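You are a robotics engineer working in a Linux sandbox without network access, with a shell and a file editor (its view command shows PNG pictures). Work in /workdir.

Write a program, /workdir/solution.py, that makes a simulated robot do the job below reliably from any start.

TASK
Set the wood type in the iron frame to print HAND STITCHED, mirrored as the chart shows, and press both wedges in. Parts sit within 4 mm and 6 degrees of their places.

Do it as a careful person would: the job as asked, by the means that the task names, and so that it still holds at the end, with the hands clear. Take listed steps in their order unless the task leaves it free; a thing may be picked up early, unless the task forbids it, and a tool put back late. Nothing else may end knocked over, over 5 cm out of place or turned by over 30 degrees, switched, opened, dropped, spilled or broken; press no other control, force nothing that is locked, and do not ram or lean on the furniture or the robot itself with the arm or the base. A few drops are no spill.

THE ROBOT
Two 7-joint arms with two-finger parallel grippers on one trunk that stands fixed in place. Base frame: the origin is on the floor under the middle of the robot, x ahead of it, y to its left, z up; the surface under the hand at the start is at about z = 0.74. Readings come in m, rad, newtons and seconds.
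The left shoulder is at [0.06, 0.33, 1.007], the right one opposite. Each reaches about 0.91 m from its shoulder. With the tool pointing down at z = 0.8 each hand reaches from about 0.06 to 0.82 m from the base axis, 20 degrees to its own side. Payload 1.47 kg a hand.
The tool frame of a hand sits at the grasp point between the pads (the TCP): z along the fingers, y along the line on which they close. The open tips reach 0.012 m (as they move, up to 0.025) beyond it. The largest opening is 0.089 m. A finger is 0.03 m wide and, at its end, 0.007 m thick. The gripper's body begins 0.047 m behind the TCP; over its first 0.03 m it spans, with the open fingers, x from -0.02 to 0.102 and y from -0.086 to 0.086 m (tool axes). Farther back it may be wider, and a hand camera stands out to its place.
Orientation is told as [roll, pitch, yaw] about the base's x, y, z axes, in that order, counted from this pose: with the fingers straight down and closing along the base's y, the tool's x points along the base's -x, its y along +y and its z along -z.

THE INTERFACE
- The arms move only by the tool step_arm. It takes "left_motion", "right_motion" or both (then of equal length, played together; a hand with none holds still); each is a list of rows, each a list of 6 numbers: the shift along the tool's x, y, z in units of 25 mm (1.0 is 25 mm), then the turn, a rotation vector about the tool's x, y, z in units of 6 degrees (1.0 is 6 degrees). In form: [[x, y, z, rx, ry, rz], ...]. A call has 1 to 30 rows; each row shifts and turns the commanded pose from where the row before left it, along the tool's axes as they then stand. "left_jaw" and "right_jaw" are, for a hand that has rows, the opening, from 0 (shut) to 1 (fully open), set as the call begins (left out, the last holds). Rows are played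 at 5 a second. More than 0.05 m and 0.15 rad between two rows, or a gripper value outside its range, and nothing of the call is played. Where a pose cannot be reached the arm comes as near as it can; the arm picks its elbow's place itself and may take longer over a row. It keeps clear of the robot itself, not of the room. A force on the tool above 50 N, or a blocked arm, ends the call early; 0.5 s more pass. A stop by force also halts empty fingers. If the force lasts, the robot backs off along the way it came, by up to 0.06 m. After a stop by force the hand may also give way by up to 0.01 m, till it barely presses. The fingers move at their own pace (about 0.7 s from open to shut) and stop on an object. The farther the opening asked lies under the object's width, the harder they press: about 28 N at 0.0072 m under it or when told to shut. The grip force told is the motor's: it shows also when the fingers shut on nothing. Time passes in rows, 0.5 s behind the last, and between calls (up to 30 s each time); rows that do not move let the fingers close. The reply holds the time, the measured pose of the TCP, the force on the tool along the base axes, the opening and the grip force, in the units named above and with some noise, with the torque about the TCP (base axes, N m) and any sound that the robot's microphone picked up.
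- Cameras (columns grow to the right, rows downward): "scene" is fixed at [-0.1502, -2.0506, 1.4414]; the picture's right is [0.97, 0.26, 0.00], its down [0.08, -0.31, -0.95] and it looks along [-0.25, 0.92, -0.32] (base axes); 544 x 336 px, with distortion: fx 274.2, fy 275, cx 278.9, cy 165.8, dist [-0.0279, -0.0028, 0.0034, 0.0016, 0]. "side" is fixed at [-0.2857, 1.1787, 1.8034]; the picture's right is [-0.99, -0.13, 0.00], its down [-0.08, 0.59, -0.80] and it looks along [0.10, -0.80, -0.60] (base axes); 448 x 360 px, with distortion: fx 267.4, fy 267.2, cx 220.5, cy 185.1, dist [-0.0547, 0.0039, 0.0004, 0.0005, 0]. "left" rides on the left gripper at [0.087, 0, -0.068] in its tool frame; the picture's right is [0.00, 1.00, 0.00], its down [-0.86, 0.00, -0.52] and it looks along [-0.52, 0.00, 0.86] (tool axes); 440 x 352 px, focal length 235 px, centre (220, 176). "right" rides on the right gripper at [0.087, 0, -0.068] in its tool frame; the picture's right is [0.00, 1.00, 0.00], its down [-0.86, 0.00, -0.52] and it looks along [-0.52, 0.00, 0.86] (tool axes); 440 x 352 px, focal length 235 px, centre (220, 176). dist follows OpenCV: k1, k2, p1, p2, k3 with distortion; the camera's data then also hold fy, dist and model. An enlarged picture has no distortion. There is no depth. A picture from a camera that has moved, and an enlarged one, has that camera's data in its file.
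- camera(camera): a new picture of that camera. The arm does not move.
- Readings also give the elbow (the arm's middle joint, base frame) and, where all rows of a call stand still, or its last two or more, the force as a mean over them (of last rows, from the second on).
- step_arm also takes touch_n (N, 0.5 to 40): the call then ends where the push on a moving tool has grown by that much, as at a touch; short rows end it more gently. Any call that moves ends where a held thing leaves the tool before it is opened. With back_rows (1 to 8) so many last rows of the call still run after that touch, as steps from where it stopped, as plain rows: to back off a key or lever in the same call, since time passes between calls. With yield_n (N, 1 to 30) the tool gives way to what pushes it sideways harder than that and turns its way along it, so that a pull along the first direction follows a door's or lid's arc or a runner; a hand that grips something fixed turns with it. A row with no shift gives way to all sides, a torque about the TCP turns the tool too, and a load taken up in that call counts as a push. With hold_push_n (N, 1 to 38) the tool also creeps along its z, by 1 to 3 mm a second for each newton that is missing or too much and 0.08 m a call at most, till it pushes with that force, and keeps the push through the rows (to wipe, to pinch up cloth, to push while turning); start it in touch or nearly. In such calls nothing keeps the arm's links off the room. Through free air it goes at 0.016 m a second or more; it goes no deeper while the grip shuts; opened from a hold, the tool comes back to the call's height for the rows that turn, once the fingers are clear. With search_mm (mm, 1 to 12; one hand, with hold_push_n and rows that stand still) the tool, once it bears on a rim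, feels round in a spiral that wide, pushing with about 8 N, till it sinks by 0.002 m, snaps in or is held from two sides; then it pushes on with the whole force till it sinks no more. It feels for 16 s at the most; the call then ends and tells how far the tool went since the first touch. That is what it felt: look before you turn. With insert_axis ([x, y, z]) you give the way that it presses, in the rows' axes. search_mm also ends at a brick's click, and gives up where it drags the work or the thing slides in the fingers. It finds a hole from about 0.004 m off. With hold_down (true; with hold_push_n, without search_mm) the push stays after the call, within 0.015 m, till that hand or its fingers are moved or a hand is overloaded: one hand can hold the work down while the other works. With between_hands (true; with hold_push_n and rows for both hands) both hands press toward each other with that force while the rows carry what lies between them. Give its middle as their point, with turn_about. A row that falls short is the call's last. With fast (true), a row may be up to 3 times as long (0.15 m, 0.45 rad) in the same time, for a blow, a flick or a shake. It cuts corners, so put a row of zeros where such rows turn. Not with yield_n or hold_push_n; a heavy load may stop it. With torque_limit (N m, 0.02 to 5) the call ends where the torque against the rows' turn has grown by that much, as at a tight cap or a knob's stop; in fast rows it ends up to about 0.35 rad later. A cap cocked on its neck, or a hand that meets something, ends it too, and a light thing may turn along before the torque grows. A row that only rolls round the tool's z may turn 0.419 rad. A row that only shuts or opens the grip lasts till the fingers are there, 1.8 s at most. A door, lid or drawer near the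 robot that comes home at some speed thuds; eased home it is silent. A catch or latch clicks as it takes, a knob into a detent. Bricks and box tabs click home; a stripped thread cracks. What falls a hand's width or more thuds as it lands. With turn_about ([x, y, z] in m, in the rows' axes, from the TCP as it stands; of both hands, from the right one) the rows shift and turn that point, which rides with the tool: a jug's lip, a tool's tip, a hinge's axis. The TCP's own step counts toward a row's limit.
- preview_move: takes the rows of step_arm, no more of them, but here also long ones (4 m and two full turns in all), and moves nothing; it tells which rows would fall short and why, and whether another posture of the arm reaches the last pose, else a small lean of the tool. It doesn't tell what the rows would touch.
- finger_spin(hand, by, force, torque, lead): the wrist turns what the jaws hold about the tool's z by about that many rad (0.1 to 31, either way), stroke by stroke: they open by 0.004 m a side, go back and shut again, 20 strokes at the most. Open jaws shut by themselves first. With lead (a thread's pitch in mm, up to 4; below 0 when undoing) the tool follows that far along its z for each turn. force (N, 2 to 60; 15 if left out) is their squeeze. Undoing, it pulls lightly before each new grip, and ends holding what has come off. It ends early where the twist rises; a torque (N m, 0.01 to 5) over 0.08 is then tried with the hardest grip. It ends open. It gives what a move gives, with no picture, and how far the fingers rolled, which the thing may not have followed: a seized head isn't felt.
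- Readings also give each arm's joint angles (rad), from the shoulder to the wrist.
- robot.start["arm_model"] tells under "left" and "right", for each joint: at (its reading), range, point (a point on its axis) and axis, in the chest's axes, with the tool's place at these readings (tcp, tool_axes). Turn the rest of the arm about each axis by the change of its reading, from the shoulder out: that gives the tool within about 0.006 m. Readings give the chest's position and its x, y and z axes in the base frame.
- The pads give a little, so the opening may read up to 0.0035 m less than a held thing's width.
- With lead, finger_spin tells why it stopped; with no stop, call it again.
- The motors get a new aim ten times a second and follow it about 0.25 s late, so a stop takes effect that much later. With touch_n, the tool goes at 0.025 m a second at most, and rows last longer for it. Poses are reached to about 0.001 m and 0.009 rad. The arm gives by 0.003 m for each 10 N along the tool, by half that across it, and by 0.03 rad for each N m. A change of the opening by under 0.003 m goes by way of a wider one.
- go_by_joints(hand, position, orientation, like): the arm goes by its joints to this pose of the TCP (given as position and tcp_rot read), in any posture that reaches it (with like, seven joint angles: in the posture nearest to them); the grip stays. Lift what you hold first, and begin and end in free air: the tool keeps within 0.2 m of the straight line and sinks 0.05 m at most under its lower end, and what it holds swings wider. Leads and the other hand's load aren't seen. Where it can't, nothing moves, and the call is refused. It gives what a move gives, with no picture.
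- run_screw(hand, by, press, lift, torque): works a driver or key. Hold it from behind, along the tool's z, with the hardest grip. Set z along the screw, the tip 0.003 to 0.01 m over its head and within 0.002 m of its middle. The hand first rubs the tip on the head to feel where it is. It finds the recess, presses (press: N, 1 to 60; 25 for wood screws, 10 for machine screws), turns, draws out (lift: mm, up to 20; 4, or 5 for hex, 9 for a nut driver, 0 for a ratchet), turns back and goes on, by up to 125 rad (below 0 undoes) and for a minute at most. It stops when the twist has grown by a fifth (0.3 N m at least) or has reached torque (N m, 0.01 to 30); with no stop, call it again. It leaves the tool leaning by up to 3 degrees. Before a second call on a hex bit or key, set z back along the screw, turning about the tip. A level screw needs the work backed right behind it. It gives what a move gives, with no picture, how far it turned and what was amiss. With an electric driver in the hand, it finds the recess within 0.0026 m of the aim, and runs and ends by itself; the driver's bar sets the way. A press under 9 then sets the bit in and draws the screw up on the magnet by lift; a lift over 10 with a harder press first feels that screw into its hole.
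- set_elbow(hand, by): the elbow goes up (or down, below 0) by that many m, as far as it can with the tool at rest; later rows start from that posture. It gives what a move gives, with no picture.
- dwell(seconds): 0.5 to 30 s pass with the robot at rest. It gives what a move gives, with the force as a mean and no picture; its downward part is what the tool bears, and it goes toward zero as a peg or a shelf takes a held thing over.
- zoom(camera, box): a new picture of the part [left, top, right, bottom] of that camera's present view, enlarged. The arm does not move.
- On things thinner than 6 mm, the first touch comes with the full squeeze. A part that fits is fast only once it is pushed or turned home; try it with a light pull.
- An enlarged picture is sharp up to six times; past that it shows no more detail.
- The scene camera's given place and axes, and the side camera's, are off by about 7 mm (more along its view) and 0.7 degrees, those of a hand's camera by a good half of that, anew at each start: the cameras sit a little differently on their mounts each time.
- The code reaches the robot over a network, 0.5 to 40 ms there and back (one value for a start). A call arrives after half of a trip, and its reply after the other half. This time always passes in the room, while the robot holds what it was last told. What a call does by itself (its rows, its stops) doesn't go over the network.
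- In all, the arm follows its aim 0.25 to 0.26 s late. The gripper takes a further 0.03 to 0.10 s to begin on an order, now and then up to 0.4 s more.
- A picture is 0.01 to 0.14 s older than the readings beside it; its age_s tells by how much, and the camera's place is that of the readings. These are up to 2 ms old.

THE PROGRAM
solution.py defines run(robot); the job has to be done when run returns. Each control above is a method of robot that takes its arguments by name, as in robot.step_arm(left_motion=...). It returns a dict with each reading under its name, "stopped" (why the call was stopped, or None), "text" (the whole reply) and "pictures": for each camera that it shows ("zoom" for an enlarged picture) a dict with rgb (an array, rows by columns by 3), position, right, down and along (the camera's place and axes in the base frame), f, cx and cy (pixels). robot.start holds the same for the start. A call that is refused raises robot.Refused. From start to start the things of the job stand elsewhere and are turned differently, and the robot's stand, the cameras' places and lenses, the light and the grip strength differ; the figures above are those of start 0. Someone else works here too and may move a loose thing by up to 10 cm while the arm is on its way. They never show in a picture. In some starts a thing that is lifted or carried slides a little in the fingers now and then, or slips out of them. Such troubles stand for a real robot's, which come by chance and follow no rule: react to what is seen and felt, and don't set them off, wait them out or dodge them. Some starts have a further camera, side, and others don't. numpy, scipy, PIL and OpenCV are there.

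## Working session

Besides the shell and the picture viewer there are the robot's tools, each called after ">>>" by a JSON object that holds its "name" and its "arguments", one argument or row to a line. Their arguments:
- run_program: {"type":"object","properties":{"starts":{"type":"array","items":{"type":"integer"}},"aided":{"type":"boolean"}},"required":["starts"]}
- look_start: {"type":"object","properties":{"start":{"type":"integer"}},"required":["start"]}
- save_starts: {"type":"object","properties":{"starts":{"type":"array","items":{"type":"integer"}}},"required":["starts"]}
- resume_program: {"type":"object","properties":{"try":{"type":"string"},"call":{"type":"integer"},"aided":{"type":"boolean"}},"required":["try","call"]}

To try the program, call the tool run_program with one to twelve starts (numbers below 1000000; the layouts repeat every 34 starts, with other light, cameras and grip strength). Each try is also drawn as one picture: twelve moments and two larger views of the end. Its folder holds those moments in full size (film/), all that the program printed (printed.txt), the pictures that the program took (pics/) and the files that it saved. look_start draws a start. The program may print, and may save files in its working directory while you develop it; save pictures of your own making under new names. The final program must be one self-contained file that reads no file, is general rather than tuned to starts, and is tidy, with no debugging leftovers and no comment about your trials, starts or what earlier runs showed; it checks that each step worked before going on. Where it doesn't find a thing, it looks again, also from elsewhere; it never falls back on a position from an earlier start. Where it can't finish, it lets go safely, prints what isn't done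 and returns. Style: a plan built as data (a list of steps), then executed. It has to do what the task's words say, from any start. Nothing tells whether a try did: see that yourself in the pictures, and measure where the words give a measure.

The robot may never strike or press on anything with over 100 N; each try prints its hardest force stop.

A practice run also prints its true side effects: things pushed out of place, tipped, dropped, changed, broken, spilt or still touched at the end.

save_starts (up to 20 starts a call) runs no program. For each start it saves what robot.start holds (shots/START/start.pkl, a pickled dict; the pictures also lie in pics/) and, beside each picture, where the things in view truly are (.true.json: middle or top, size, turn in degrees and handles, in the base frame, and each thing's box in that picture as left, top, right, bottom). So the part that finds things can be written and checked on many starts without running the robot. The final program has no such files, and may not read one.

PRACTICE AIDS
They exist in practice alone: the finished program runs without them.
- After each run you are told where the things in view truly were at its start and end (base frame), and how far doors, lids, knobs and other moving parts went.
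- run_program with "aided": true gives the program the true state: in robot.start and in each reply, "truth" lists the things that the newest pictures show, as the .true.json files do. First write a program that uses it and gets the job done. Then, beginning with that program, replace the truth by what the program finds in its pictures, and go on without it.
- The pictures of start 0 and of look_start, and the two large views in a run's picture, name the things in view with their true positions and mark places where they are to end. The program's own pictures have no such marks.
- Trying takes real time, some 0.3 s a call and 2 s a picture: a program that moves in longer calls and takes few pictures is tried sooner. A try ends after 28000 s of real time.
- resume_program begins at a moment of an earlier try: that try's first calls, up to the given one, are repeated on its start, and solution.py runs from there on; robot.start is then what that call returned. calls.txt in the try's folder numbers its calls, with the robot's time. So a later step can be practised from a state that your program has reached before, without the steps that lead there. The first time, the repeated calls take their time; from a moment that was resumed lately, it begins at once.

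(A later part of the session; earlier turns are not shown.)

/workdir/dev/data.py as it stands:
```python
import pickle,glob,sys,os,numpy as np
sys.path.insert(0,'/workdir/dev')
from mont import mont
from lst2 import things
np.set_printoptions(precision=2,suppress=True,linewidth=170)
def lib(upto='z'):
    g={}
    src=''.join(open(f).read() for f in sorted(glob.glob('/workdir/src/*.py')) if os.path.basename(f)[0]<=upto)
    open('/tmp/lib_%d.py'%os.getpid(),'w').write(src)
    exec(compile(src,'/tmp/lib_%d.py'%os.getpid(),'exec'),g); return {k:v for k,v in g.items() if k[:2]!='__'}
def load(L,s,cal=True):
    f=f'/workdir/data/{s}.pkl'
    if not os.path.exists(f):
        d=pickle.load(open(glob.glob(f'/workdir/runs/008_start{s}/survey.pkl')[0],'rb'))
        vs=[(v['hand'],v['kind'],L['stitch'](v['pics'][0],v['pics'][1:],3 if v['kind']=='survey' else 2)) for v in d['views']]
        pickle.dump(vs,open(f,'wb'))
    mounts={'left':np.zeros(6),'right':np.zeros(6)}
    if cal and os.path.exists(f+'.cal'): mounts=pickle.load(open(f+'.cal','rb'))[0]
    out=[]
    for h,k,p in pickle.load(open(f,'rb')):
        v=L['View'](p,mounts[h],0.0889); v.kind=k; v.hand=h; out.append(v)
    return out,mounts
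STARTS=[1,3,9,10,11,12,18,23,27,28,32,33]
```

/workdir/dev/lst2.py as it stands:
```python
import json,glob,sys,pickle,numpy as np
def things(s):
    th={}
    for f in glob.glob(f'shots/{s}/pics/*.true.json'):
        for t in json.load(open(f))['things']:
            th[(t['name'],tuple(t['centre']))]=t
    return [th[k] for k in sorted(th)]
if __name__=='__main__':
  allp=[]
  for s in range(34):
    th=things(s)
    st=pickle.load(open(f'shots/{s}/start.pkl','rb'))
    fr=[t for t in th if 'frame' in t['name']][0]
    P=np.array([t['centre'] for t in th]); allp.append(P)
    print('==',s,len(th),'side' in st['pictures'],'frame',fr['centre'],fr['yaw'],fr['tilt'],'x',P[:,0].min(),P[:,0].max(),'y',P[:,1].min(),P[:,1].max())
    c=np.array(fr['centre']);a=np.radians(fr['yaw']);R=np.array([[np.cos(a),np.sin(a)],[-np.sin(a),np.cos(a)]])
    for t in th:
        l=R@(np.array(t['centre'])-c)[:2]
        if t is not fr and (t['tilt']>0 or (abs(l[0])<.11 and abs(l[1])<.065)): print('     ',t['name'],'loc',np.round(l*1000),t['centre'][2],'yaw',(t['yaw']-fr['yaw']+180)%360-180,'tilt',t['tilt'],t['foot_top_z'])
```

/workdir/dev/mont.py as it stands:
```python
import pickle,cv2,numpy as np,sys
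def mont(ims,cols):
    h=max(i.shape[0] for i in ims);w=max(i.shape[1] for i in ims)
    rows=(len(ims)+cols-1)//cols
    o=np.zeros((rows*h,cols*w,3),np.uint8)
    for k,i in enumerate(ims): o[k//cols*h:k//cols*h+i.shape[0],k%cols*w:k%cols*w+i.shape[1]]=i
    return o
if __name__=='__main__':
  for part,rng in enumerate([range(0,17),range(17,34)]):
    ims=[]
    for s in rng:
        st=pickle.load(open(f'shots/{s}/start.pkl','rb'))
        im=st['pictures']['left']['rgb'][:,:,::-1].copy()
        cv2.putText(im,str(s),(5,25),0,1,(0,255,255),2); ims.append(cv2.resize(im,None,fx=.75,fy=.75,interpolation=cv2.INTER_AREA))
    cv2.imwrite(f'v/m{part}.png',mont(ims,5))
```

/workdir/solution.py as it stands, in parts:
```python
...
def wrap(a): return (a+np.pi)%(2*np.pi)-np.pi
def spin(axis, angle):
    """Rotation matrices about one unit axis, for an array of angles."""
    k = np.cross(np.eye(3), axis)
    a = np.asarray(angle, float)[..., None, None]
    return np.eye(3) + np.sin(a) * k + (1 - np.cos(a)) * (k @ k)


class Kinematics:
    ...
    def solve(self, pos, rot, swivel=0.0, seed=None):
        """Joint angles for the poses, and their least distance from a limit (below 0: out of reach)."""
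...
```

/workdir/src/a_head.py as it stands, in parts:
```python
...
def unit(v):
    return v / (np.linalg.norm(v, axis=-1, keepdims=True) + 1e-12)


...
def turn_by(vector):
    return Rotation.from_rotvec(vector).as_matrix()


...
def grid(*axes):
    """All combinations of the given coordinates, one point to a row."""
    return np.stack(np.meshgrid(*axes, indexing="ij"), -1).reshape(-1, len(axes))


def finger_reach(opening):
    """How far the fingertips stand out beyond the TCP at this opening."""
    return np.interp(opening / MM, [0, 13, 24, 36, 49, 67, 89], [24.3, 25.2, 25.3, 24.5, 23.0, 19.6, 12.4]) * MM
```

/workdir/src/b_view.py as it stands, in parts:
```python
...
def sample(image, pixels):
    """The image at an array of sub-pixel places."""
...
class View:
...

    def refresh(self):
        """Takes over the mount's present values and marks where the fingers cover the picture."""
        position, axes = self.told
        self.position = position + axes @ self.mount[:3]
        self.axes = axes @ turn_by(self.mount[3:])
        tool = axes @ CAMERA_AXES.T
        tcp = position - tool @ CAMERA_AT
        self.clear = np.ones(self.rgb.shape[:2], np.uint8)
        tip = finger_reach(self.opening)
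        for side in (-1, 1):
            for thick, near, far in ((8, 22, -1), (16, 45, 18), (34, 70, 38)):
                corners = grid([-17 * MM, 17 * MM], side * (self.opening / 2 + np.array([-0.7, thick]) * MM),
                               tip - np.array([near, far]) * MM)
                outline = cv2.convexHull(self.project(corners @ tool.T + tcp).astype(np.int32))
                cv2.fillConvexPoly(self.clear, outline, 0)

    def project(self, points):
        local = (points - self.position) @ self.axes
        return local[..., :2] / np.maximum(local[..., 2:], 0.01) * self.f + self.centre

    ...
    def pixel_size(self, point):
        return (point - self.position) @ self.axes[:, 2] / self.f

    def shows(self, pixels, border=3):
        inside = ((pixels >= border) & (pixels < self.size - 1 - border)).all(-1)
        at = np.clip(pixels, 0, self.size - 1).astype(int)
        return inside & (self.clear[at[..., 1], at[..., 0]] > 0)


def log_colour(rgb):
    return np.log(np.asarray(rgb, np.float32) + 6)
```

View /workdir/v/a.png

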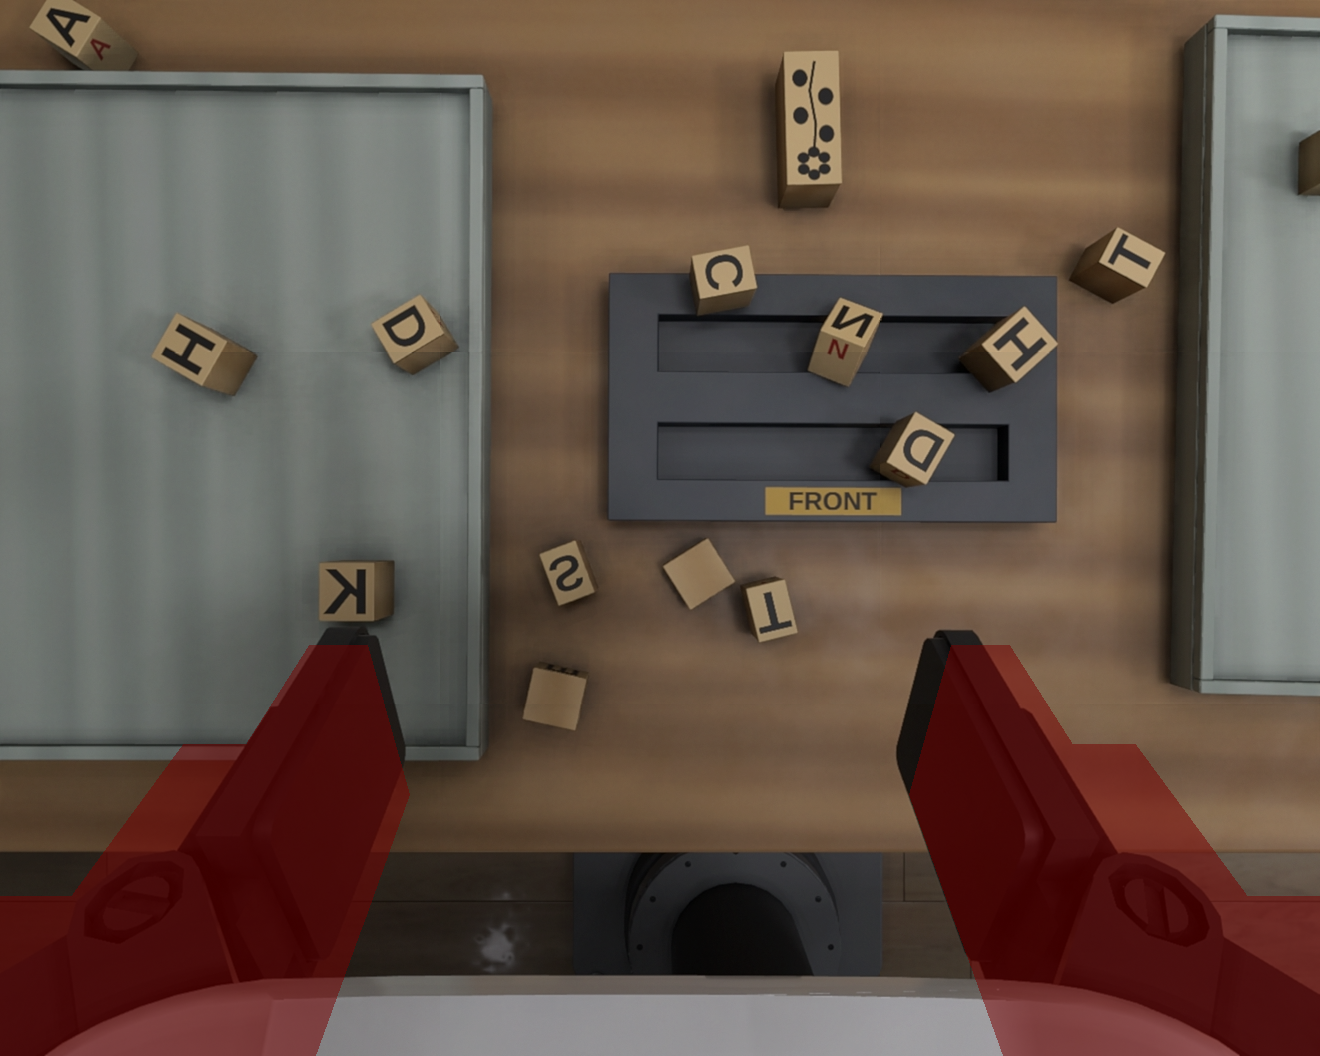

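```bash
cd /workdir
python3 - <<'E'
import re
s=open('src/b_view.py').read()
s=s.replace('''        self.clear = np.ones(self.rgb.shape[:2], np.uint8)
        tip = finger_reach(self.opening)
        for side in (-1, 1):
            for thick, near, far in ((8, 22, -1), (16, 45, 18), (34, 70, 38)):
                corners = grid([-17 * MM, 17 * MM], side * (self.opening / 2 + np.array([-0.7, thick]) * MM),
                               tip - np.array([near, far]) * MM)
                outline = cv2.convexHull(self.project(corners @ tool.T + tcp).astype(np.int32))
                cv2.fillConvexPoly(self.clear, outline, 0)
''','''        self.tool = tcp, tool
        self.clear = np.ones(self.rgb.shape[:2], np.uint8)
        tip = finger_reach(self.opening)
        shapes = [grid([-0.04, 0.04], [-0.05, 0.05], [-0.06, -0.046])]
        for side, (thick, near, far) in itertools.product((-1, 1), ((8, 22, -1), (15, 45, 17), (30, 70, 38))):
            shapes.append(grid([-17 * MM, 17 * MM], side * (self.opening / 2 + np.array([-0.5, thick]) * MM),
                               tip - np.array([near, far]) * MM))
        for corners in shapes:
            outline = cv2.convexHull(self.project(corners @ tool.T + tcp).astype(np.int32))
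            cv2.fillConvexPoly(self.clear, outline, 0)
''')
s=s.replace('''        position, axes = self.told
        self.position = position + axes @ self.mount[:3]
        self.axes = axes @ turn_by(self.mount[3:])
        tool''','''        position, axes = self.told
        self.aim(self.mount)
        tool''')
s=s.replace('''    def refresh(self):''','''    def aim(self, mount):
        position, axes = self.told
        self.position = position + axes @ mount[:3]
        self.axes = axes @ turn_by(mount[3:])

    def refresh(self):''')
s+='''def find_edges(view, points, tangents, reach, contrast=None):
    """Looks across each model edge point for the picture's edge.

    contrast gives for each point the colour change to expect along the normal; None takes any change.
    Returns the pixels found, the normals there and the edges' strengths (0 where there is none).
    """
    pixels = view.project(points)
    along = unit(view.project(points + tangents * MM) - pixels)
    normals = along[:, ::-1] * [1, -1]
    size = view.pixel_size(points.mean(0))
    pitch = max(0.8, 0.2 * MM / size)
    half = int(reach / size / pitch) + 3
    offsets = np.arange(-half, half + 1) * pitch
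    lines = pixels[:, None] + normals[:, None] * offsets[:, None]
    strips = lines[:, :, None] + along[:, None, None] * (np.linspace(-2, 2, 5) * pitch)[:, None]
    profile = log_colour(sample(view.rgb, strips).mean(2, dtype=np.float32))
    slope = ndimage.gaussian_filter1d(profile, 0.9, axis=1, order=1, mode="nearest")
    slope = np.linalg.norm(slope, axis=2) if contrast is None else np.einsum("nkc,nc->nk", slope, contrast)
    before, here, after = slope[:, :-2], slope[:, 1:-1], slope[:, 2:]
    peaks = (here > before) & (here >= after) & (here > 0) & view.shows(lines[:, 1:-1])
    nearness = np.exp(-(offsets[1:-1] / offsets[-1]) ** 2)
    best = np.argmax(peaks * np.sqrt(np.maximum(here, 0)) * nearness, axis=1)
    pick = np.arange(len(points)), best
    shift = (before[pick] - after[pick]) / (2 * (before[pick] - 2 * here[pick] + after[pick]) - 1e-9)
    found = pixels + normals * (offsets[best + 1] + np.clip(shift, -1, 1) * pitch)[:, None]
    return found, normals, here[pick] * peaks[pick] * view.shows(pixels)


def robust_fit(misses, start, steps, scale, prior):
    """Gauss-Newton on misses(values) that gives outliers beyond scale little weight.

    prior is a pair (expected values, their spreads), which are weighed against misses of that scale.
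    """
    values = np.array(start, float)
    expected, spread = prior
    stiffness = (scale / np.asarray(spread, float)) ** 2
    now = misses(values)
    slopes = np.stack([(misses(values + 1e-5 * e) - now) / 1e-5 for e in np.eye(len(values))], 1)
    for _ in range(steps):
        weights = 1 / (1 + (now / scale) ** 2) ** 2
        step = np.linalg.solve(slopes.T * weights @ slopes + np.diag(stiffness),
                               -slopes.T @ (weights * now) - stiffness * (values - expected))
        values += step
        now = now + slopes @ step
    return values, now


'''
open('src/b_view.py','w').write(s)
E
cat > src/c_frame.py <<'E'
# ---------------------------------------------------------------- the bench and the frame

class Bench:
    """The bench from above, in cells, sorted by colour into wood, iron, pale things and brass."""

    CELL = 2.5 * MM
    XS = np.arange(0.22, 0.98, CELL)
    YS = np.arange(-0.68, 0.72, CELL)

    def __init__(self, views, z):
        shape = len(self.XS), len(self.YS)
        self.cells = grid(self.XS, self.YS, [z]).reshape(*shape, 3)
        self.seen = np.zeros(shape, np.float32)
        votes = np.zeros((4, *shape), np.float32)
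        for view in views:
            pixels = view.project(self.cells)
            shown = view.shows(pixels)
            votes += shown * self.kinds(log_colour(sample(cv2.blur(view.rgb, (3, 3)), pixels)) - wood_colour(view))
            self.seen += shown
        self.wood, self.iron, self.pale, self.brass = votes / np.maximum(self.seen, 1)

    @staticmethod
    def kinds(colour):
        red, green, blue = np.moveaxis(colour, -1, 0)
        grey = red - blue < -0.27
        brass = green - blue > 0.3
        return np.array([~grey & ~brass & (green > -0.45), grey & (green < -0.08), grey & (green >= -0.08), brass])

    def at(self, layer, points):
        index = (points[..., :2] - [self.XS[0], self.YS[0]]) / self.CELL
        return sample(layer.astype(np.float32), index[..., ::-1])


def wood_colour(view):
    """The bench top's log colour in this view: the commonest of its warm colours."""
    colour = log_colour(view.rgb[::6, ::6])[view.clear[::6, ::6] > 0]
    warmth = colour[:, 0] - colour[:, 2]
    lit = colour[:, 1] > np.percentile(colour[:, 1], 90) - 0.7
    return np.median(colour[lit & (warmth > np.percentile(warmth[lit], 95) - 0.2)], 0)


class Frame:
    """The iron frame's place: the middle of its top face, and its turn."""

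    def __init__(self, x, y, yaw):
        self.values = np.array([x, y, yaw])
        self.position = np.array([x, y, TABLE_Z + FRAME_HEIGHT])
        self.axes = spin(Z, yaw)

    def to_base(self, local):
        return np.asarray(local) @ self.axes.T + self.position

    def to_local(self, points):
        return (points - self.position) @ self.axes

    def covers(self, point, margin):
        return (np.abs(self.to_local(point)[..., :2]) < FRAME_HALF + margin).all(-1)

    def edges(self, view, detail):
        """Points on the edges that the view shows well, their directions and the colour change across them."""
        eye = self.to_local(view.position)
        points, outward = rectangle(FRAME_HALF, 0)
        wall_shows = ((eye - points) * outward).sum(1) > 0
        sets = [(points - wall_shows[:, None] * Z * FRAME_HEIGHT, outward, [1, 0, -1])]
        if detail:
            sets = [(points[~wall_shows], outward[~wall_shows], [0.8, 0.2, -0.4]),
                    (*rectangle(LABEL_HALF, LABEL_Y), [-0.6, -0.4, 0.2])]
            for y in ROW_Y.values():
                points, outward = rectangle(CHANNEL_HALF, y)
                wall_shows = (unit(eye - points) * outward).sum(1) < -0.12
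                sets.append((points[wall_shows], outward[wall_shows], [0.4, 0.4, 0.4]))
        points, outward = (np.concatenate([s[i] for s in sets]) for i in (0, 1))
        contrast = np.concatenate([np.tile(s[2], (len(s[0]), 1)) for s in sets])
        return points, np.cross(outward, Z), contrast


def rectangle(half, y):
    """Points round a level rectangle, with the outward directions."""
    points, outward = [], []
    for axis, side in itertools.product((0, 1), (-1, 1)):
        run = np.linspace(-1, 1, int(half[1 - axis] / 0.003) + 4)[1:-1] * half[1 - axis]
        points.append(np.eye(3)[axis] * side * half[axis] + run[:, None] * np.eye(3)[1 - axis] + y * Y)
        outward.append(np.tile(np.eye(3)[axis] * side, (len(run), 1)))
    return np.concatenate(points), np.concatenate(outward)


def locate_frame(bench):
    """The frame's rough place: an iron rectangle with no iron round it and brass on its front. Or None."""
    span = np.arange(-54, 55) * bench.CELL
    offsets = grid(span, span, [0]).reshape(len(span), len(span), 3)
    best = 0.45, None
    for yaw in np.radians(np.arange(0, 180, 4)):
        outside = (np.abs(offsets @ spin(Z, yaw))[..., :2] - FRAME_HALF).max(-1)
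        inner, ring = outside < 0, (outside > 4 * MM) & (outside < 16 * MM)
        match = cv2.filter2D(bench.iron, -1, (inner / inner.sum() - ring / ring.sum()).astype(np.float32))
        if match.max() > best[0]:
            best = match.max(), (*bench.cells.reshape(-1, 3)[match.argmax(), :2], yaw)
    if best[1] is None:
        return None
    x, y, yaw = best[1]
    label = grid(np.linspace(-36, 36, 25) * MM, LABEL_Y + np.linspace(-10, 10, 9) * MM, [0])
    return max((Frame(x, y, yaw), Frame(x, y, yaw + np.pi)),
               key=lambda frame: bench.at(bench.brass, frame.to_base(label)).sum())


def fit_frame(frame, views, reaches, mounts=()):
    """Fits the frame, and the camera mounts that are given, to the edges in the views.

    Returns the frame and the share of its edge points that agree.
    """
    def aim_views(values):
        for i, mount in enumerate(mounts):
            for view in views:
                if view.mount is mount:
                    view.aim(values[3 + 6 * i:9 + 6 * i])

    def misses(values):
        aim_views(values)
        trial = Frame(*values[:3])
        return np.concatenate([((view.project(trial.to_base(points)) - found) * normals).sum(1)
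                               * view.pixel_size(frame.position) for view, points, found, normals in marks])

    values = np.concatenate([frame.values, *mounts])
    spread = [0.02, 0.02, 0.2] + ([0.001] * 3 + [0.003] * 3) * len(mounts)
    for reach in reaches:
        marks, tried = [], 0
        for view in views:
            points, tangents, contrast = frame.edges(view, detail=reach < 4 * MM)
            found, normals, strength = find_edges(view, frame.to_base(points), tangents @ frame.axes.T, reach, contrast)
            good = strength > 0.03
            marks.append((view, points[good], found[good], normals[good]))
            tried += view.shows(view.project(frame.to_base(points))).sum()
        expected = np.concatenate([frame.values, np.zeros(6 * len(mounts))])
        values, left = robust_fit(misses, values, 8, reach / 2.5, (expected, np.multiply(spread, 1 + reach / MM)))
        aim_views(values)
        frame = Frame(*values[:3])
    for i, mount in enumerate(mounts):
        mount[:] = values[3 + 6 * i:9 + 6 * i]
    return frame, (np.abs(left) < 0.6 * MM).sum() / max(tried, 20)


E
cat > dev/t_cal.py <<'E'
import sys,time; sys.path.insert(0,'dev')
from data import *
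L=lib(); globals().update(L)
ims=[]
for s in STARTS:
    vs,mounts=load(L,s,False); t=time.time()
    sv=[v for v in vs if v.kind=='survey']
    B=Bench(sv,0.757); fr=locate_frame(B); t1=time.time()
    T=[t for t in things(s) if 'frame' in t['name']][0]
    use=[v for v in vs if v.shows(v.project(fr.position))or v.kind=='frame']
    f2,share=fit_frame(fr,use,np.array([12,12,8,5,3,2,1.2,1.2])*MM,list(mounts.values()))
    print(s,'%.1f %.1f'%(t1-t,time.time()-t1),(fr.position-T['centre'])[:2]*1e3,(f2.position-T['centre'])[:2]*1e3,'%.2f %.2f'%(np.degrees(wrap(f2.values[2]-np.radians(T['yaw']))),share),mounts['left']*1e3,mounts['right']*1e3)
    pickle.dump((mounts,f2.values),open(f'data/{s}.pkl.cal','wb'))
    for v in vs: v.refresh()
    B=Bench(sv,0.759)
    ims.append((np.stack([B.iron+B.pale*.7,B.pale+B.brass+B.wood*.3,B.brass+B.wood*.5],-1).clip(0,1)*255).astype(np.uint8)[::-1,::-1])
cv2.imwrite('v/a.png',mont(ims,3))
E
python3 dev/t_cal.py
```

```text
1 0.5 0.2 [0. 5.] [1.34 0.95] -0.18 0.75 [ 2.44  0.55 -3.92  0.63  0.85 10.39] [ 0.96  0.25 -1.54  4.44  6.69  0.66]
3 0.5 0.2 [1. 4.] [-0.96  0.96] 0.07 0.83 [-3.06 -0.87  3.03 -4.73  4.34 -0.64] [ 3.29  1.3   8.53  0.25 -0.29 -6.76]
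9 0.6 0.2 [ 1. -1.] [ 1.2  -0.18] -0.38 0.80 [ 1.17 -0.96 -4.31  1.21  3.1   2.91] [-5.25  2.19  6.41  3.18  0.64 -0.96]
10 0.5 0.2 [-0.5 -2. ] [-0.38  0.29] -0.32 0.76 [ -1.43  -0.38  -7.77 -10.11   8.64  -1.05] [ 2.74 -2.1  -4.31 -2.82 -6.04 -3.87]
11 0.6 0.2 [2.5 7.5] [-0.42  0.21] -0.04 0.70 [  5.33   2.36 -13.66  -8.11  -8.79  -7.95] [ 4.61  2.99  6.04 -3.11  2.06 -2.3 ]
12 0.5 0.2 [ 0.5 -4.5] [ 0.01 -0.05] -0.59 0.77 [  1.51  -2.31  -1.16 -12.16 -10.06  -7.15] [-1.76  2.34  0.33  3.85 -3.2  -2.05]
18 0.5 0.2 [ 3.5 -4. ] [-0.92  0.02] -0.16 0.67 [  5.92  -2.08   2.61 -10.11  -9.54   4.  ] [ -5.     5.23   5.46   0.86 -10.63   0.12]
23 0.5 0.2 [-1.  1.] [-0.09  0.24] -0.34 0.75 [  0.59   4.2   -7.11  14.55 -16.86  -9.72] [ 0.79 -1.13  7.55  0.78  2.97 -7.28]
27 0.5 0.1 [-6.5 -3.5] [-0.11  0.27] -0.33 0.97 [0.41 0.18 0.48 6.13 7.87 5.14] [ 1.13 -3.21 -6.28  9.52 -0.36  5.77]
28 0.5 0.2 [1.5 0.5] [0.34 0.51] -0.46 0.77 [  5.07  -3.99   1.22  -3.52 -14.01   0.75] [ 0.56  1.73  2.9  -3.06 -1.45 -4.72]
32 0.5 0.2 [3.5 3. ] [ 0.41 -0.67] 0.09 0.85 [ 1.17  6.07 -3.95  8.04 -3.51 -1.34] [ 0.01  0.72 -0.39 -9.17  8.98  1.3 ]
33 0.5 0.2 [-3. -1.] [-1.16  0.75] -0.13 0.74 [ 2.38 -0.17  1.16  1.95 -6.49  0.45] [-1.17  2.44 -1.39 -6.04 -3.98 -0.8 ]
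```

View /workdir/v/a.png

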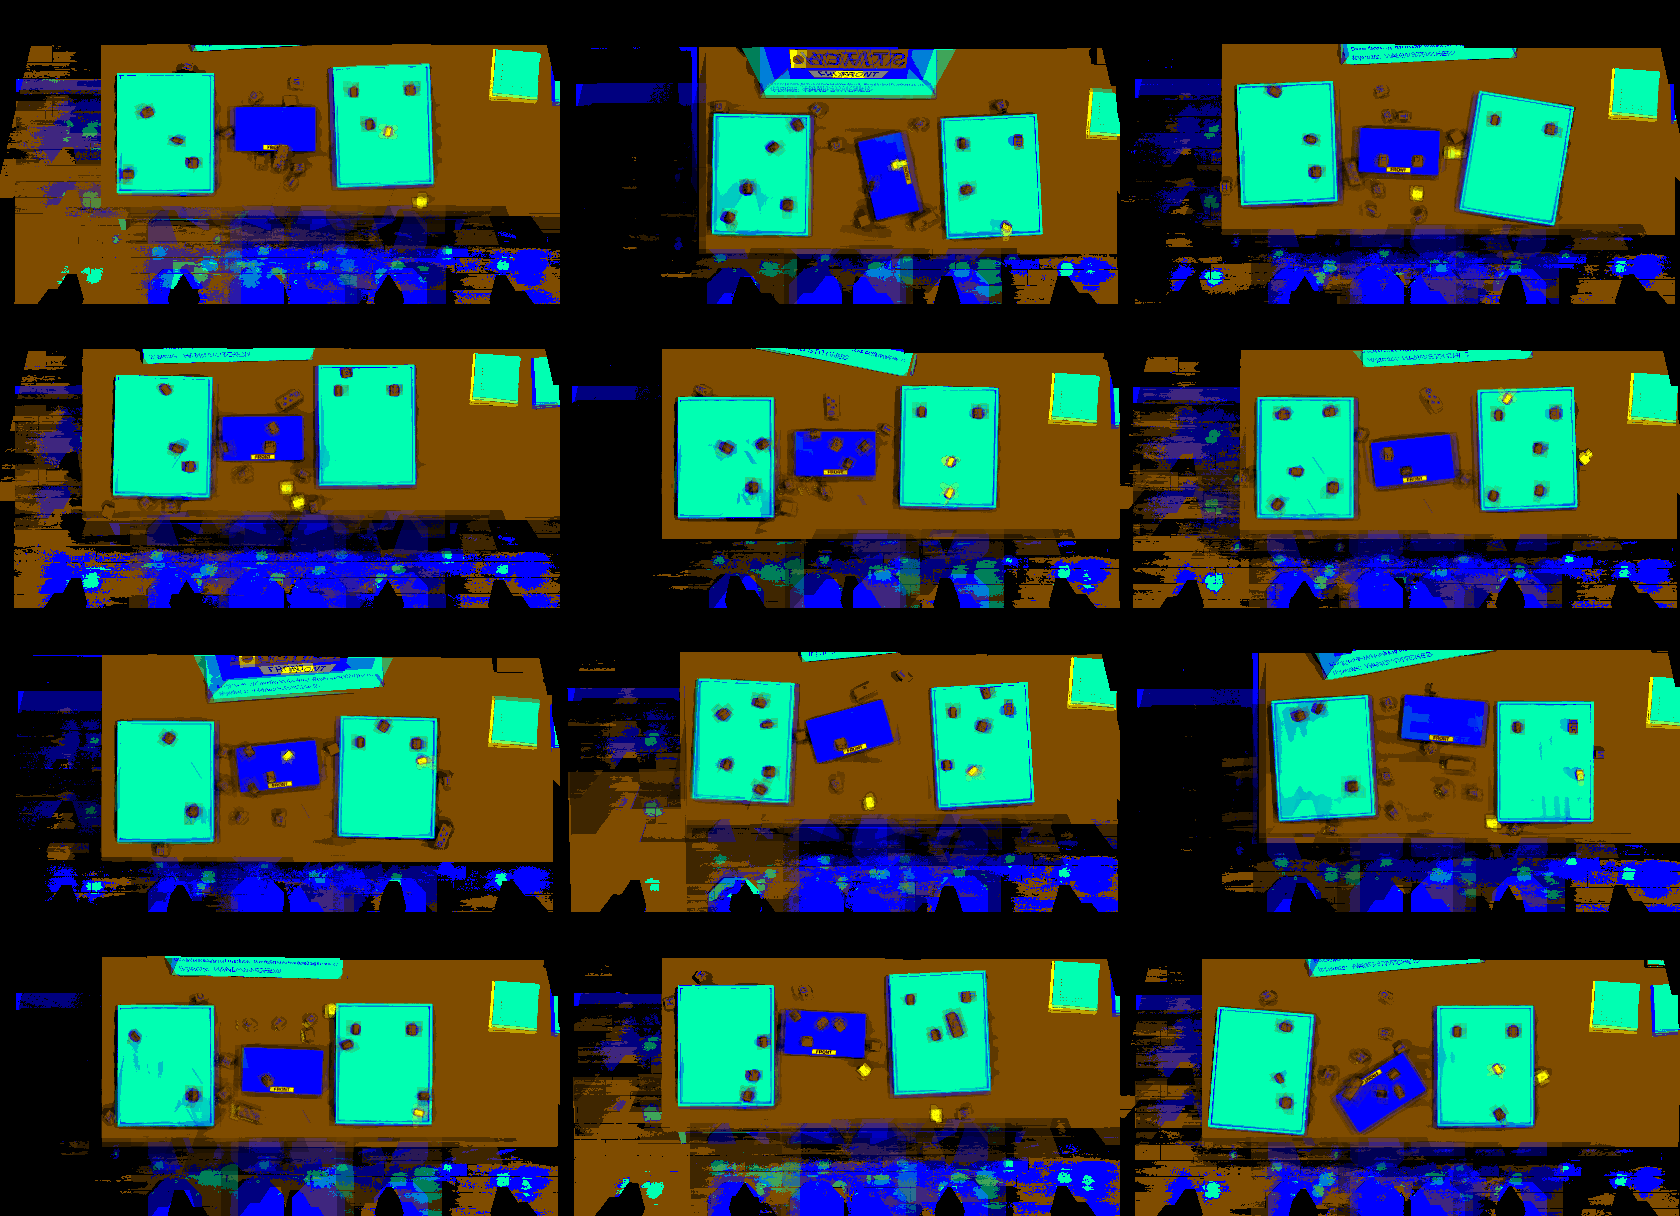

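```bash
cd /workdir; cat > /tmp/t.py <<'E'
import sys,time; sys.path.insert(0,'dev')
from data import *
L=lib(); globals().update(L)
for s in [18,1]:
    vs,mounts=load(L,s); fr=Frame(*pickle.load(open(f'data/{s}.pkl.cal','rb'))[1])
    use=[v for v in vs if v.shows(v.project(fr.position))or v.kind=='frame']
    ims=[]
    for v in use:
        f,sh=fit_frame(fr,[v],np.array([2,1.2,1.2])*MM)
        print(v.hand,v.kind,(f.values-fr.values)*1e3,'%.2f'%sh)
        if v.kind=='frame' and len(ims)<2 and s==18:
            im=v.rgb[:,:,::-1].copy(); P,T,C=fr.edges(v,True); fo,n,st=find_edges(v,fr.to_base(P),T@fr.axes.T,2*MM,C); uv=v.project(fr.to_base(P))
            for a,b,c in zip(uv,fo,st):
                if c>.03: cv2.line(im,tuple(a.astype(int)),tuple((a+(b-a)*10).astype(int)),(0,255,0))
                else: cv2.circle(im,tuple(a.astype(int)),2,(0,0,255))
            ims.append(im)
    if ims: cv2.imwrite('v/a.png',mont(ims,2))
E
python3 /tmp/t.py
```

```text
left survey [-0.27  0.07 -1.01] 0.72
left survey [ 0.14 -0.06 -0.46] 0.89
left frame [ 0.02  1.35 -3.12] 0.87
left frame [ 0.01  0.19 -1.62] 0.85
left frame [ 1.6  -0.95 -1.93] 0.80
left frame [-0.46  0.6  -2.25] 0.37
right survey [-0.08 -0.07  0.01] 0.85
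right frame [-0.1  -0.03 -0.56] 0.81
right frame [-0.02 -0.06  0.34] 0.83
right frame [-0.09 -0.05 -0.41] 0.79
right frame [-0.05 -0.26  1.31] 0.75
left survey [-0.    0.15  1.18] 0.88
left survey [-0.01 -0.1   0.63] 0.90
left frame [0.02 0.01 0.2 ] 0.87
left frame [0.05 0.01 1.04] 0.90
left frame [0.08 0.03 0.76] 0.90
right survey [-0.12 -0.33 -0.83] 0.88
right survey [ 0.24  0.1  -3.39] 0.81
right frame [-0.43  1.07 -6.7 ] 0.82
right frame [-0.04 -0.24 -3.49] 0.83
right frame [-1.2   0.03 -4.17] 0.35
```

View /workdir/v/a.png

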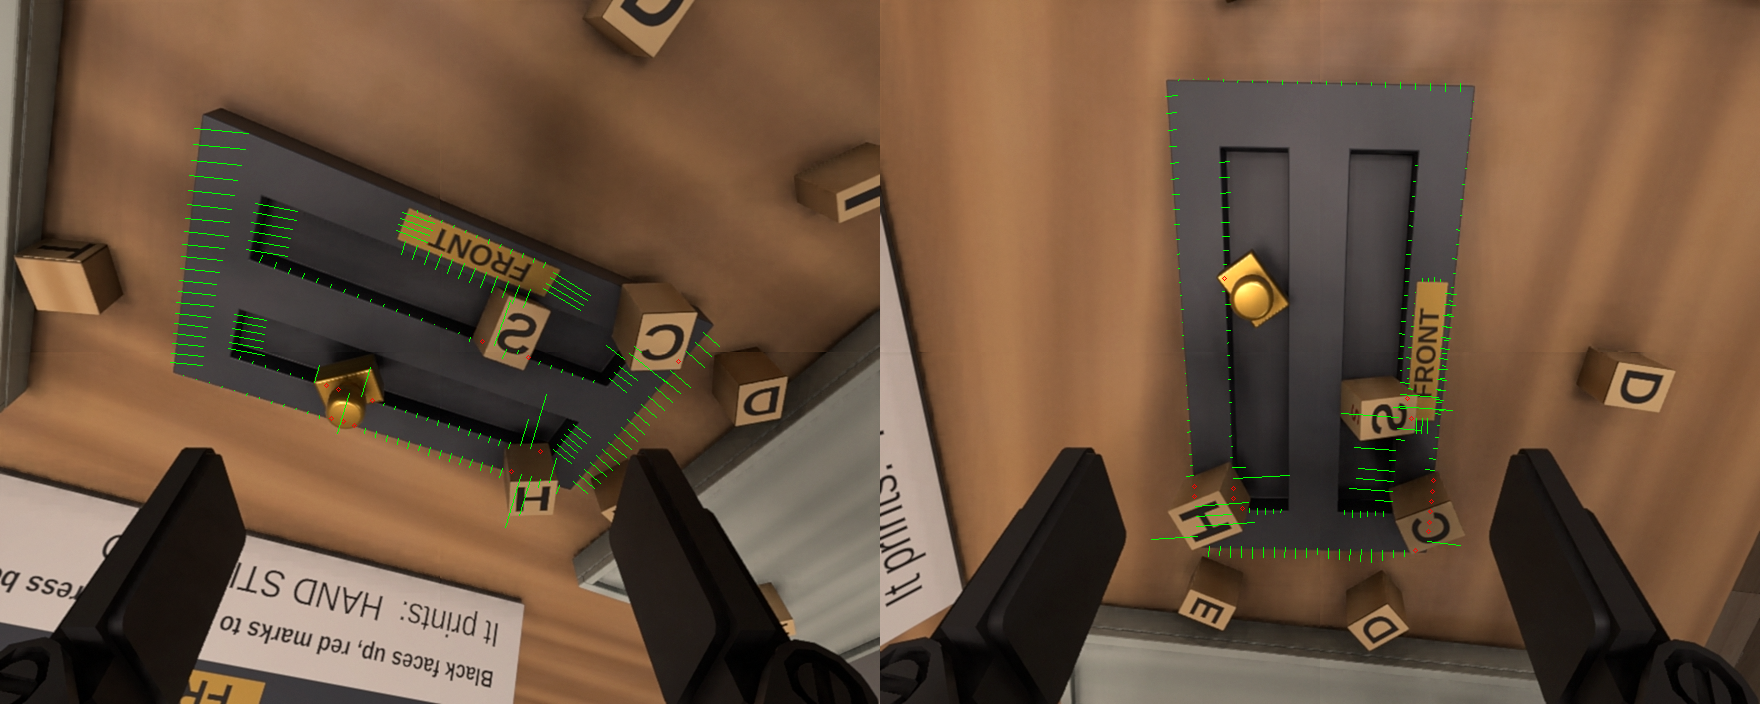

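```bash
cd /workdir; cat > /tmp/t.py <<'E'
import sys,time; sys.path.insert(0,'dev')
from data import *
L=lib(); globals().update(L)
for s in STARTS:
  vs,mounts=load(L,s); fr0=Frame(*pickle.load(open(f'data/{s}.pkl.cal','rb'))[1])
  T=[t for t in things(s) if 'frame' in t['name']][0]
  for h in mounts:
    use=[v for v in vs if v.hand==h and (v.shows(v.project(fr0.position))or v.kind=='frame')]
    fr,sh=fit_frame(fr0,use,np.array([8,5,3,2,1.2,1.2])*MM,[mounts[h]])
    d=np.array([(fit_frame(fr,[v],np.array([2,1.2])*MM)[0].values-fr.values)*1e3 for v in use])
    print(s,h,len(use),(fr.position-T['centre'])[:2]*1e3,'%.2f %.2f'%(np.degrees(wrap(fr.values[2]-np.radians(T['yaw']))),sh),mounts[h]*1e3,abs(d).max(0))
E
python3 /tmp/t.py
```

```text
1 left 5 [1.39 0.98] 0.00 0.89 [ 2.29  0.39 -3.9  -0.16  1.58  8.16] [0.01 0.02 0.61]
1 right 5 [-0.11  0.85] -0.08 0.83 [-1.65 -1.53 -1.56 -2.73 12.13 -3.64] [0.18 0.07 1.24]
3 left 6 [0.42 1.39] 0.15 0.90 [-2.69  0.02  2.99 -0.45  2.67 -3.97] [0.31 0.1  0.61]
3 right 8 [-1.    0.77] 0.11 0.91 [ 3.07  1.44  8.53  0.49  0.95 -6.71] [ 0.96  0.91 12.02]
9 left 6 [ 1.27 -0.22] -0.17 0.91 [ 0.98 -1.24 -4.3  -0.04  4.03  0.25] [0.19 0.53 0.84]
9 right 5 [0.33 0.91] -0.44 0.93 [-5.87  0.83  6.53 -3.52 -1.04 -1.19] [0.12 0.11 1.63]
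10 left 6 [0.48 0.74] -0.40 0.85 [ 1.19  2.33 -7.88 -0.86 -0.1  -3.59] [0.33 0.33 2.67]
10 right 5 [-0.46  0.21] -0.27 0.92 [ 2.66 -2.13 -4.35 -2.88 -5.65 -4.45] [0.16 0.1  1.59]
11 left 6 [ 1.  -0.7] 0.38 0.83 [  0.31   4.67 -12.81   1.16   7.76 -12.43] [0.3  0.63 3.29]
11 right 5 [-0.45  0.3 ] 0.01 0.85 [ 4.65  3.01  6.01 -2.89  1.88 -2.86] [0.1  0.09 1.13]
12 left 6 [ 1.37 -0.09] -0.29 0.88 [ -1.01  -0.    -1.21  -3.81  -4.22 -13.19] [0.54 0.19 2.  ]
12 right 6 [-0.05 -0.04] -0.51 0.91 [-1.75  2.4   0.32  4.12 -3.23 -3.18] [0.11 0.1  1.32]
18 left 6 [0.45 0.39] 0.33 0.82 [ 3.42  0.2   2.81 -1.82 -3.98 -5.12] [0.2  0.4  1.39]
18 right 5 [-0.97 -0.07] -0.16 0.81 [ -4.99   5.32   5.54   1.14 -10.71   0.54] [0.07 0.14 0.99]
23 left 5 [-1.23 -0.73] -0.23 0.88 [-2.86  1.6  -7.18  4.82 -6.95 -4.03] [0.06 0.06 0.86]
23 right 5 [0.01 0.21] -0.51 0.95 [ 0.92 -1.19  7.58  0.33  2.23 -5.36] [0.06 0.06 0.95]
27 left 2 [4.17 1.39] 0.31 0.97 [-0.1  -1.85  0.62  6.47  9.58 -4.88] [0.06 0.07 0.08]
27 right 5 [-0.11  0.27] -0.36 0.98 [ 1.19 -3.22 -6.28  9.46 -0.64  6.16] [0.12 0.07 0.62]
28 left 6 [ 1.51 -0.05] -0.22 0.92 [ 1.89 -2.28  1.49  3.85 -4.43 -2.44] [0.2  0.18 1.15]
28 right 6 [0.23 0.54] -0.42 0.95 [ 0.55  1.66  2.9  -3.37 -1.5  -5.22] [0.21 0.13 0.86]
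32 left 5 [ 0.38 -0.76] -0.03 0.90 [ 1.24  6.13 -3.95  8.39 -3.92  0.42] [0.08 0.05 0.72]
32 right 4 [1.04 0.37] -0.03 0.89 [ 2.    1.21  0.13 -7.35  2.36  3.29] [0.07 0.08 0.37]
33 left 7 [-1.47  0.64] -0.15 0.86 [ 2.14 -0.13  1.14  1.5  -5.28  1.23] [0.32 0.44 1.72]
33 right 6 [-0.36 -0.05] -0.25 0.82 [-1.39  3.06 -1.28 -3.19 -2.29  1.52] [0.07 0.14 0.82]
```

```bash
cd /workdir; python3 - <<'E'
s=open('src/b_view.py').read()
s=s.replace("self.position = position + axes @ mount[:3]\n        self.axes = axes @ turn_by(mount[3:])","self.position = position + axes @ mount[:3] + mount[6:]\n        self.axes = axes @ turn_by(mount[3:6])")
s=s.replace("tcp = position - tool @ CAMERA_AT","tcp = position - tool @ CAMERA_AT + self.mount[6:]")
open('src/b_view.py','w').write(s)
s=open('src/c_frame.py').read()
s=s.replace("3 + 6 * i:9 + 6 * i","3 + 9 * i:12 + 9 * i").replace("np.zeros(6 * len","np.zeros(9 * len").replace("([0.001] * 3 + [0.003] * 3)","([0.001] * 3 + [0.003] * 3 + [0.0004] * 3)")
open('src/c_frame.py','w').write(s)
E
sed -i 's/np.zeros(6)/np.zeros(9)/g' dev/data.py; rm data/*.cal; python3 dev/t_cal.py
cat > /tmp/t.py <<'E'
import sys,time; sys.path.insert(0,'dev')
from data import *
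L=lib(); globals().update(L)
ims=[]
for s in [11,23,28,9]:
  vs,mounts=load(L,s)
  for h in mounts:
    v=[v for v in vs if v.hand==h and v.kind=='survey'][3]
    for side in (-1,1):
        P=grid([-.015,.015],side*np.array([.04445,.05145]),[-.008,.0124]); uv=v.project(P@v.tool[1].T+v.tool[0])
        c=uv.mean(0).astype(int); im=cv2.resize(np.clip(v.rgb[c[1]-150:c[1]+130,c[0]-110:c[0]+110,::-1]*2.,0,255).astype(np.uint8),None,fx=2,fy=2)
        q=(uv-c+[110,150]+.5)*2-.5
        for i in range(8):
            for j in (1,2,4):
                if not i&j: cv2.line(im,tuple(q[i].round().astype(int)),tuple(q[i+j].round().astype(int)),(0,255,0))
        if h=='left': ims.append(im)
cv2.imwrite('v/a.png',mont(ims,4))
E
python3 /tmp/t.py
```

```text
1 0.6 0.2 [0. 5.] [0.66 0.92] -0.02 0.86 [ 2.32  0.35 -3.83 -0.18  1.46  8.44 -0.74 -0.06  0.07] [-1.71 -1.98 -1.01 -3.44 12.38 -4.53  0.75  0.06  0.6 ]
3 0.6 0.3 [1. 4.] [-0.29  1.04] 0.12 0.90 [-2.67 -0.1   3.16 -0.63  2.6  -3.6  -0.71 -0.35  0.18] [ 2.58  1.74  8.1   0.85  2.91 -6.31  0.68  0.33 -0.48]
9 0.6 0.2 [ 1. -1.] [0.8  0.35] -0.41 0.92 [ 1.22 -1.5  -3.41  0.62  2.82  4.4  -0.5   0.56  0.92] [-5.92  1.01  6.55 -2.66 -0.76 -1.73  0.47 -0.57  0.02]
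10 0.5 0.2 [-0.5 -2. ] [0.02 0.45] -0.30 0.88 [ 0.96  1.38 -6.87 -3.04  0.84 -4.09 -0.47 -0.23  0.99] [ 2.67 -2.41 -4.09 -3.63 -5.74 -4.27  0.47  0.24  0.25]
11 0.5 0.2 [2.5 7.5] [ 0.3  -0.23] 0.02 0.83 [  0.62   4.13 -11.7    1.28   6.05  -6.33  -0.74   0.52   1.21] [ 4.65  2.91  6.12 -3.09  1.9  -3.03  0.74 -0.53  0.12]
12 0.6 0.3 [ 0.5 -4.5] [ 0.65 -0.07] -0.46 0.90 [ -1.11  -0.72  -0.26  -4.75  -3.97 -10.35  -0.75   0.05   1.02] [-1.77  2.37  0.45  4.31 -3.12 -3.95  0.7  -0.04  0.14]
18 0.6 0.3 [ 3.5 -4. ] [-0.27  0.21] 0.07 0.81 [ 3.5  -0.5   3.78 -2.42 -4.53 -0.71 -0.74 -0.22  1.11] [ -5.07   4.88   6.08   0.68 -10.15  -2.86   0.7    0.23   0.69]
23 0.6 0.2 [-1.  1.] [-0.61 -0.27] -0.41 0.91 [-2.72  1.11 -6.44  4.48 -7.71 -1.58  0.62  0.49  0.81] [ 0.81 -0.99  7.47  1.12  2.82 -6.44 -0.6  -0.49 -0.09]
27 0.6 0.2 [-6.5 -3.5] [-0.14  0.35] -0.32 0.97 [ 0.41  0.11  2.58  6.79  8.67  5.33  0.02 -0.07  1.34] [ 1.11 -3.   -6.5  10.02 -0.28  5.76 -0.02  0.08 -0.23]
28 0.6 0.3 [1.5 0.5] [0.87 0.25] -0.36 0.93 [ 1.91 -2.7   2.25  3.63 -4.55 -0.04 -0.67  0.31  0.79] [ 0.56  1.43  3.28 -3.55 -1.51 -6.36  0.63 -0.31  0.39]
32 0.6 0.2 [3.5 3. ] [ 0.78 -0.22] -0.04 0.90 [ 1.21  5.55 -3.37  7.06 -3.84  0.73  0.38  0.56  0.61] [ 2.14  0.78  0.75 -8.16  2.01  3.31 -0.35 -0.57  0.59]
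33 0.6 0.3 [-3. -1.] [-0.91  0.31] -0.19 0.84 [ 2.09 -0.07  1.1   1.71 -5.08  1.72  0.57 -0.32 -0.02] [-1.43  2.8  -0.94 -3.55 -2.12  0.84 -0.54  0.33  0.37]
```

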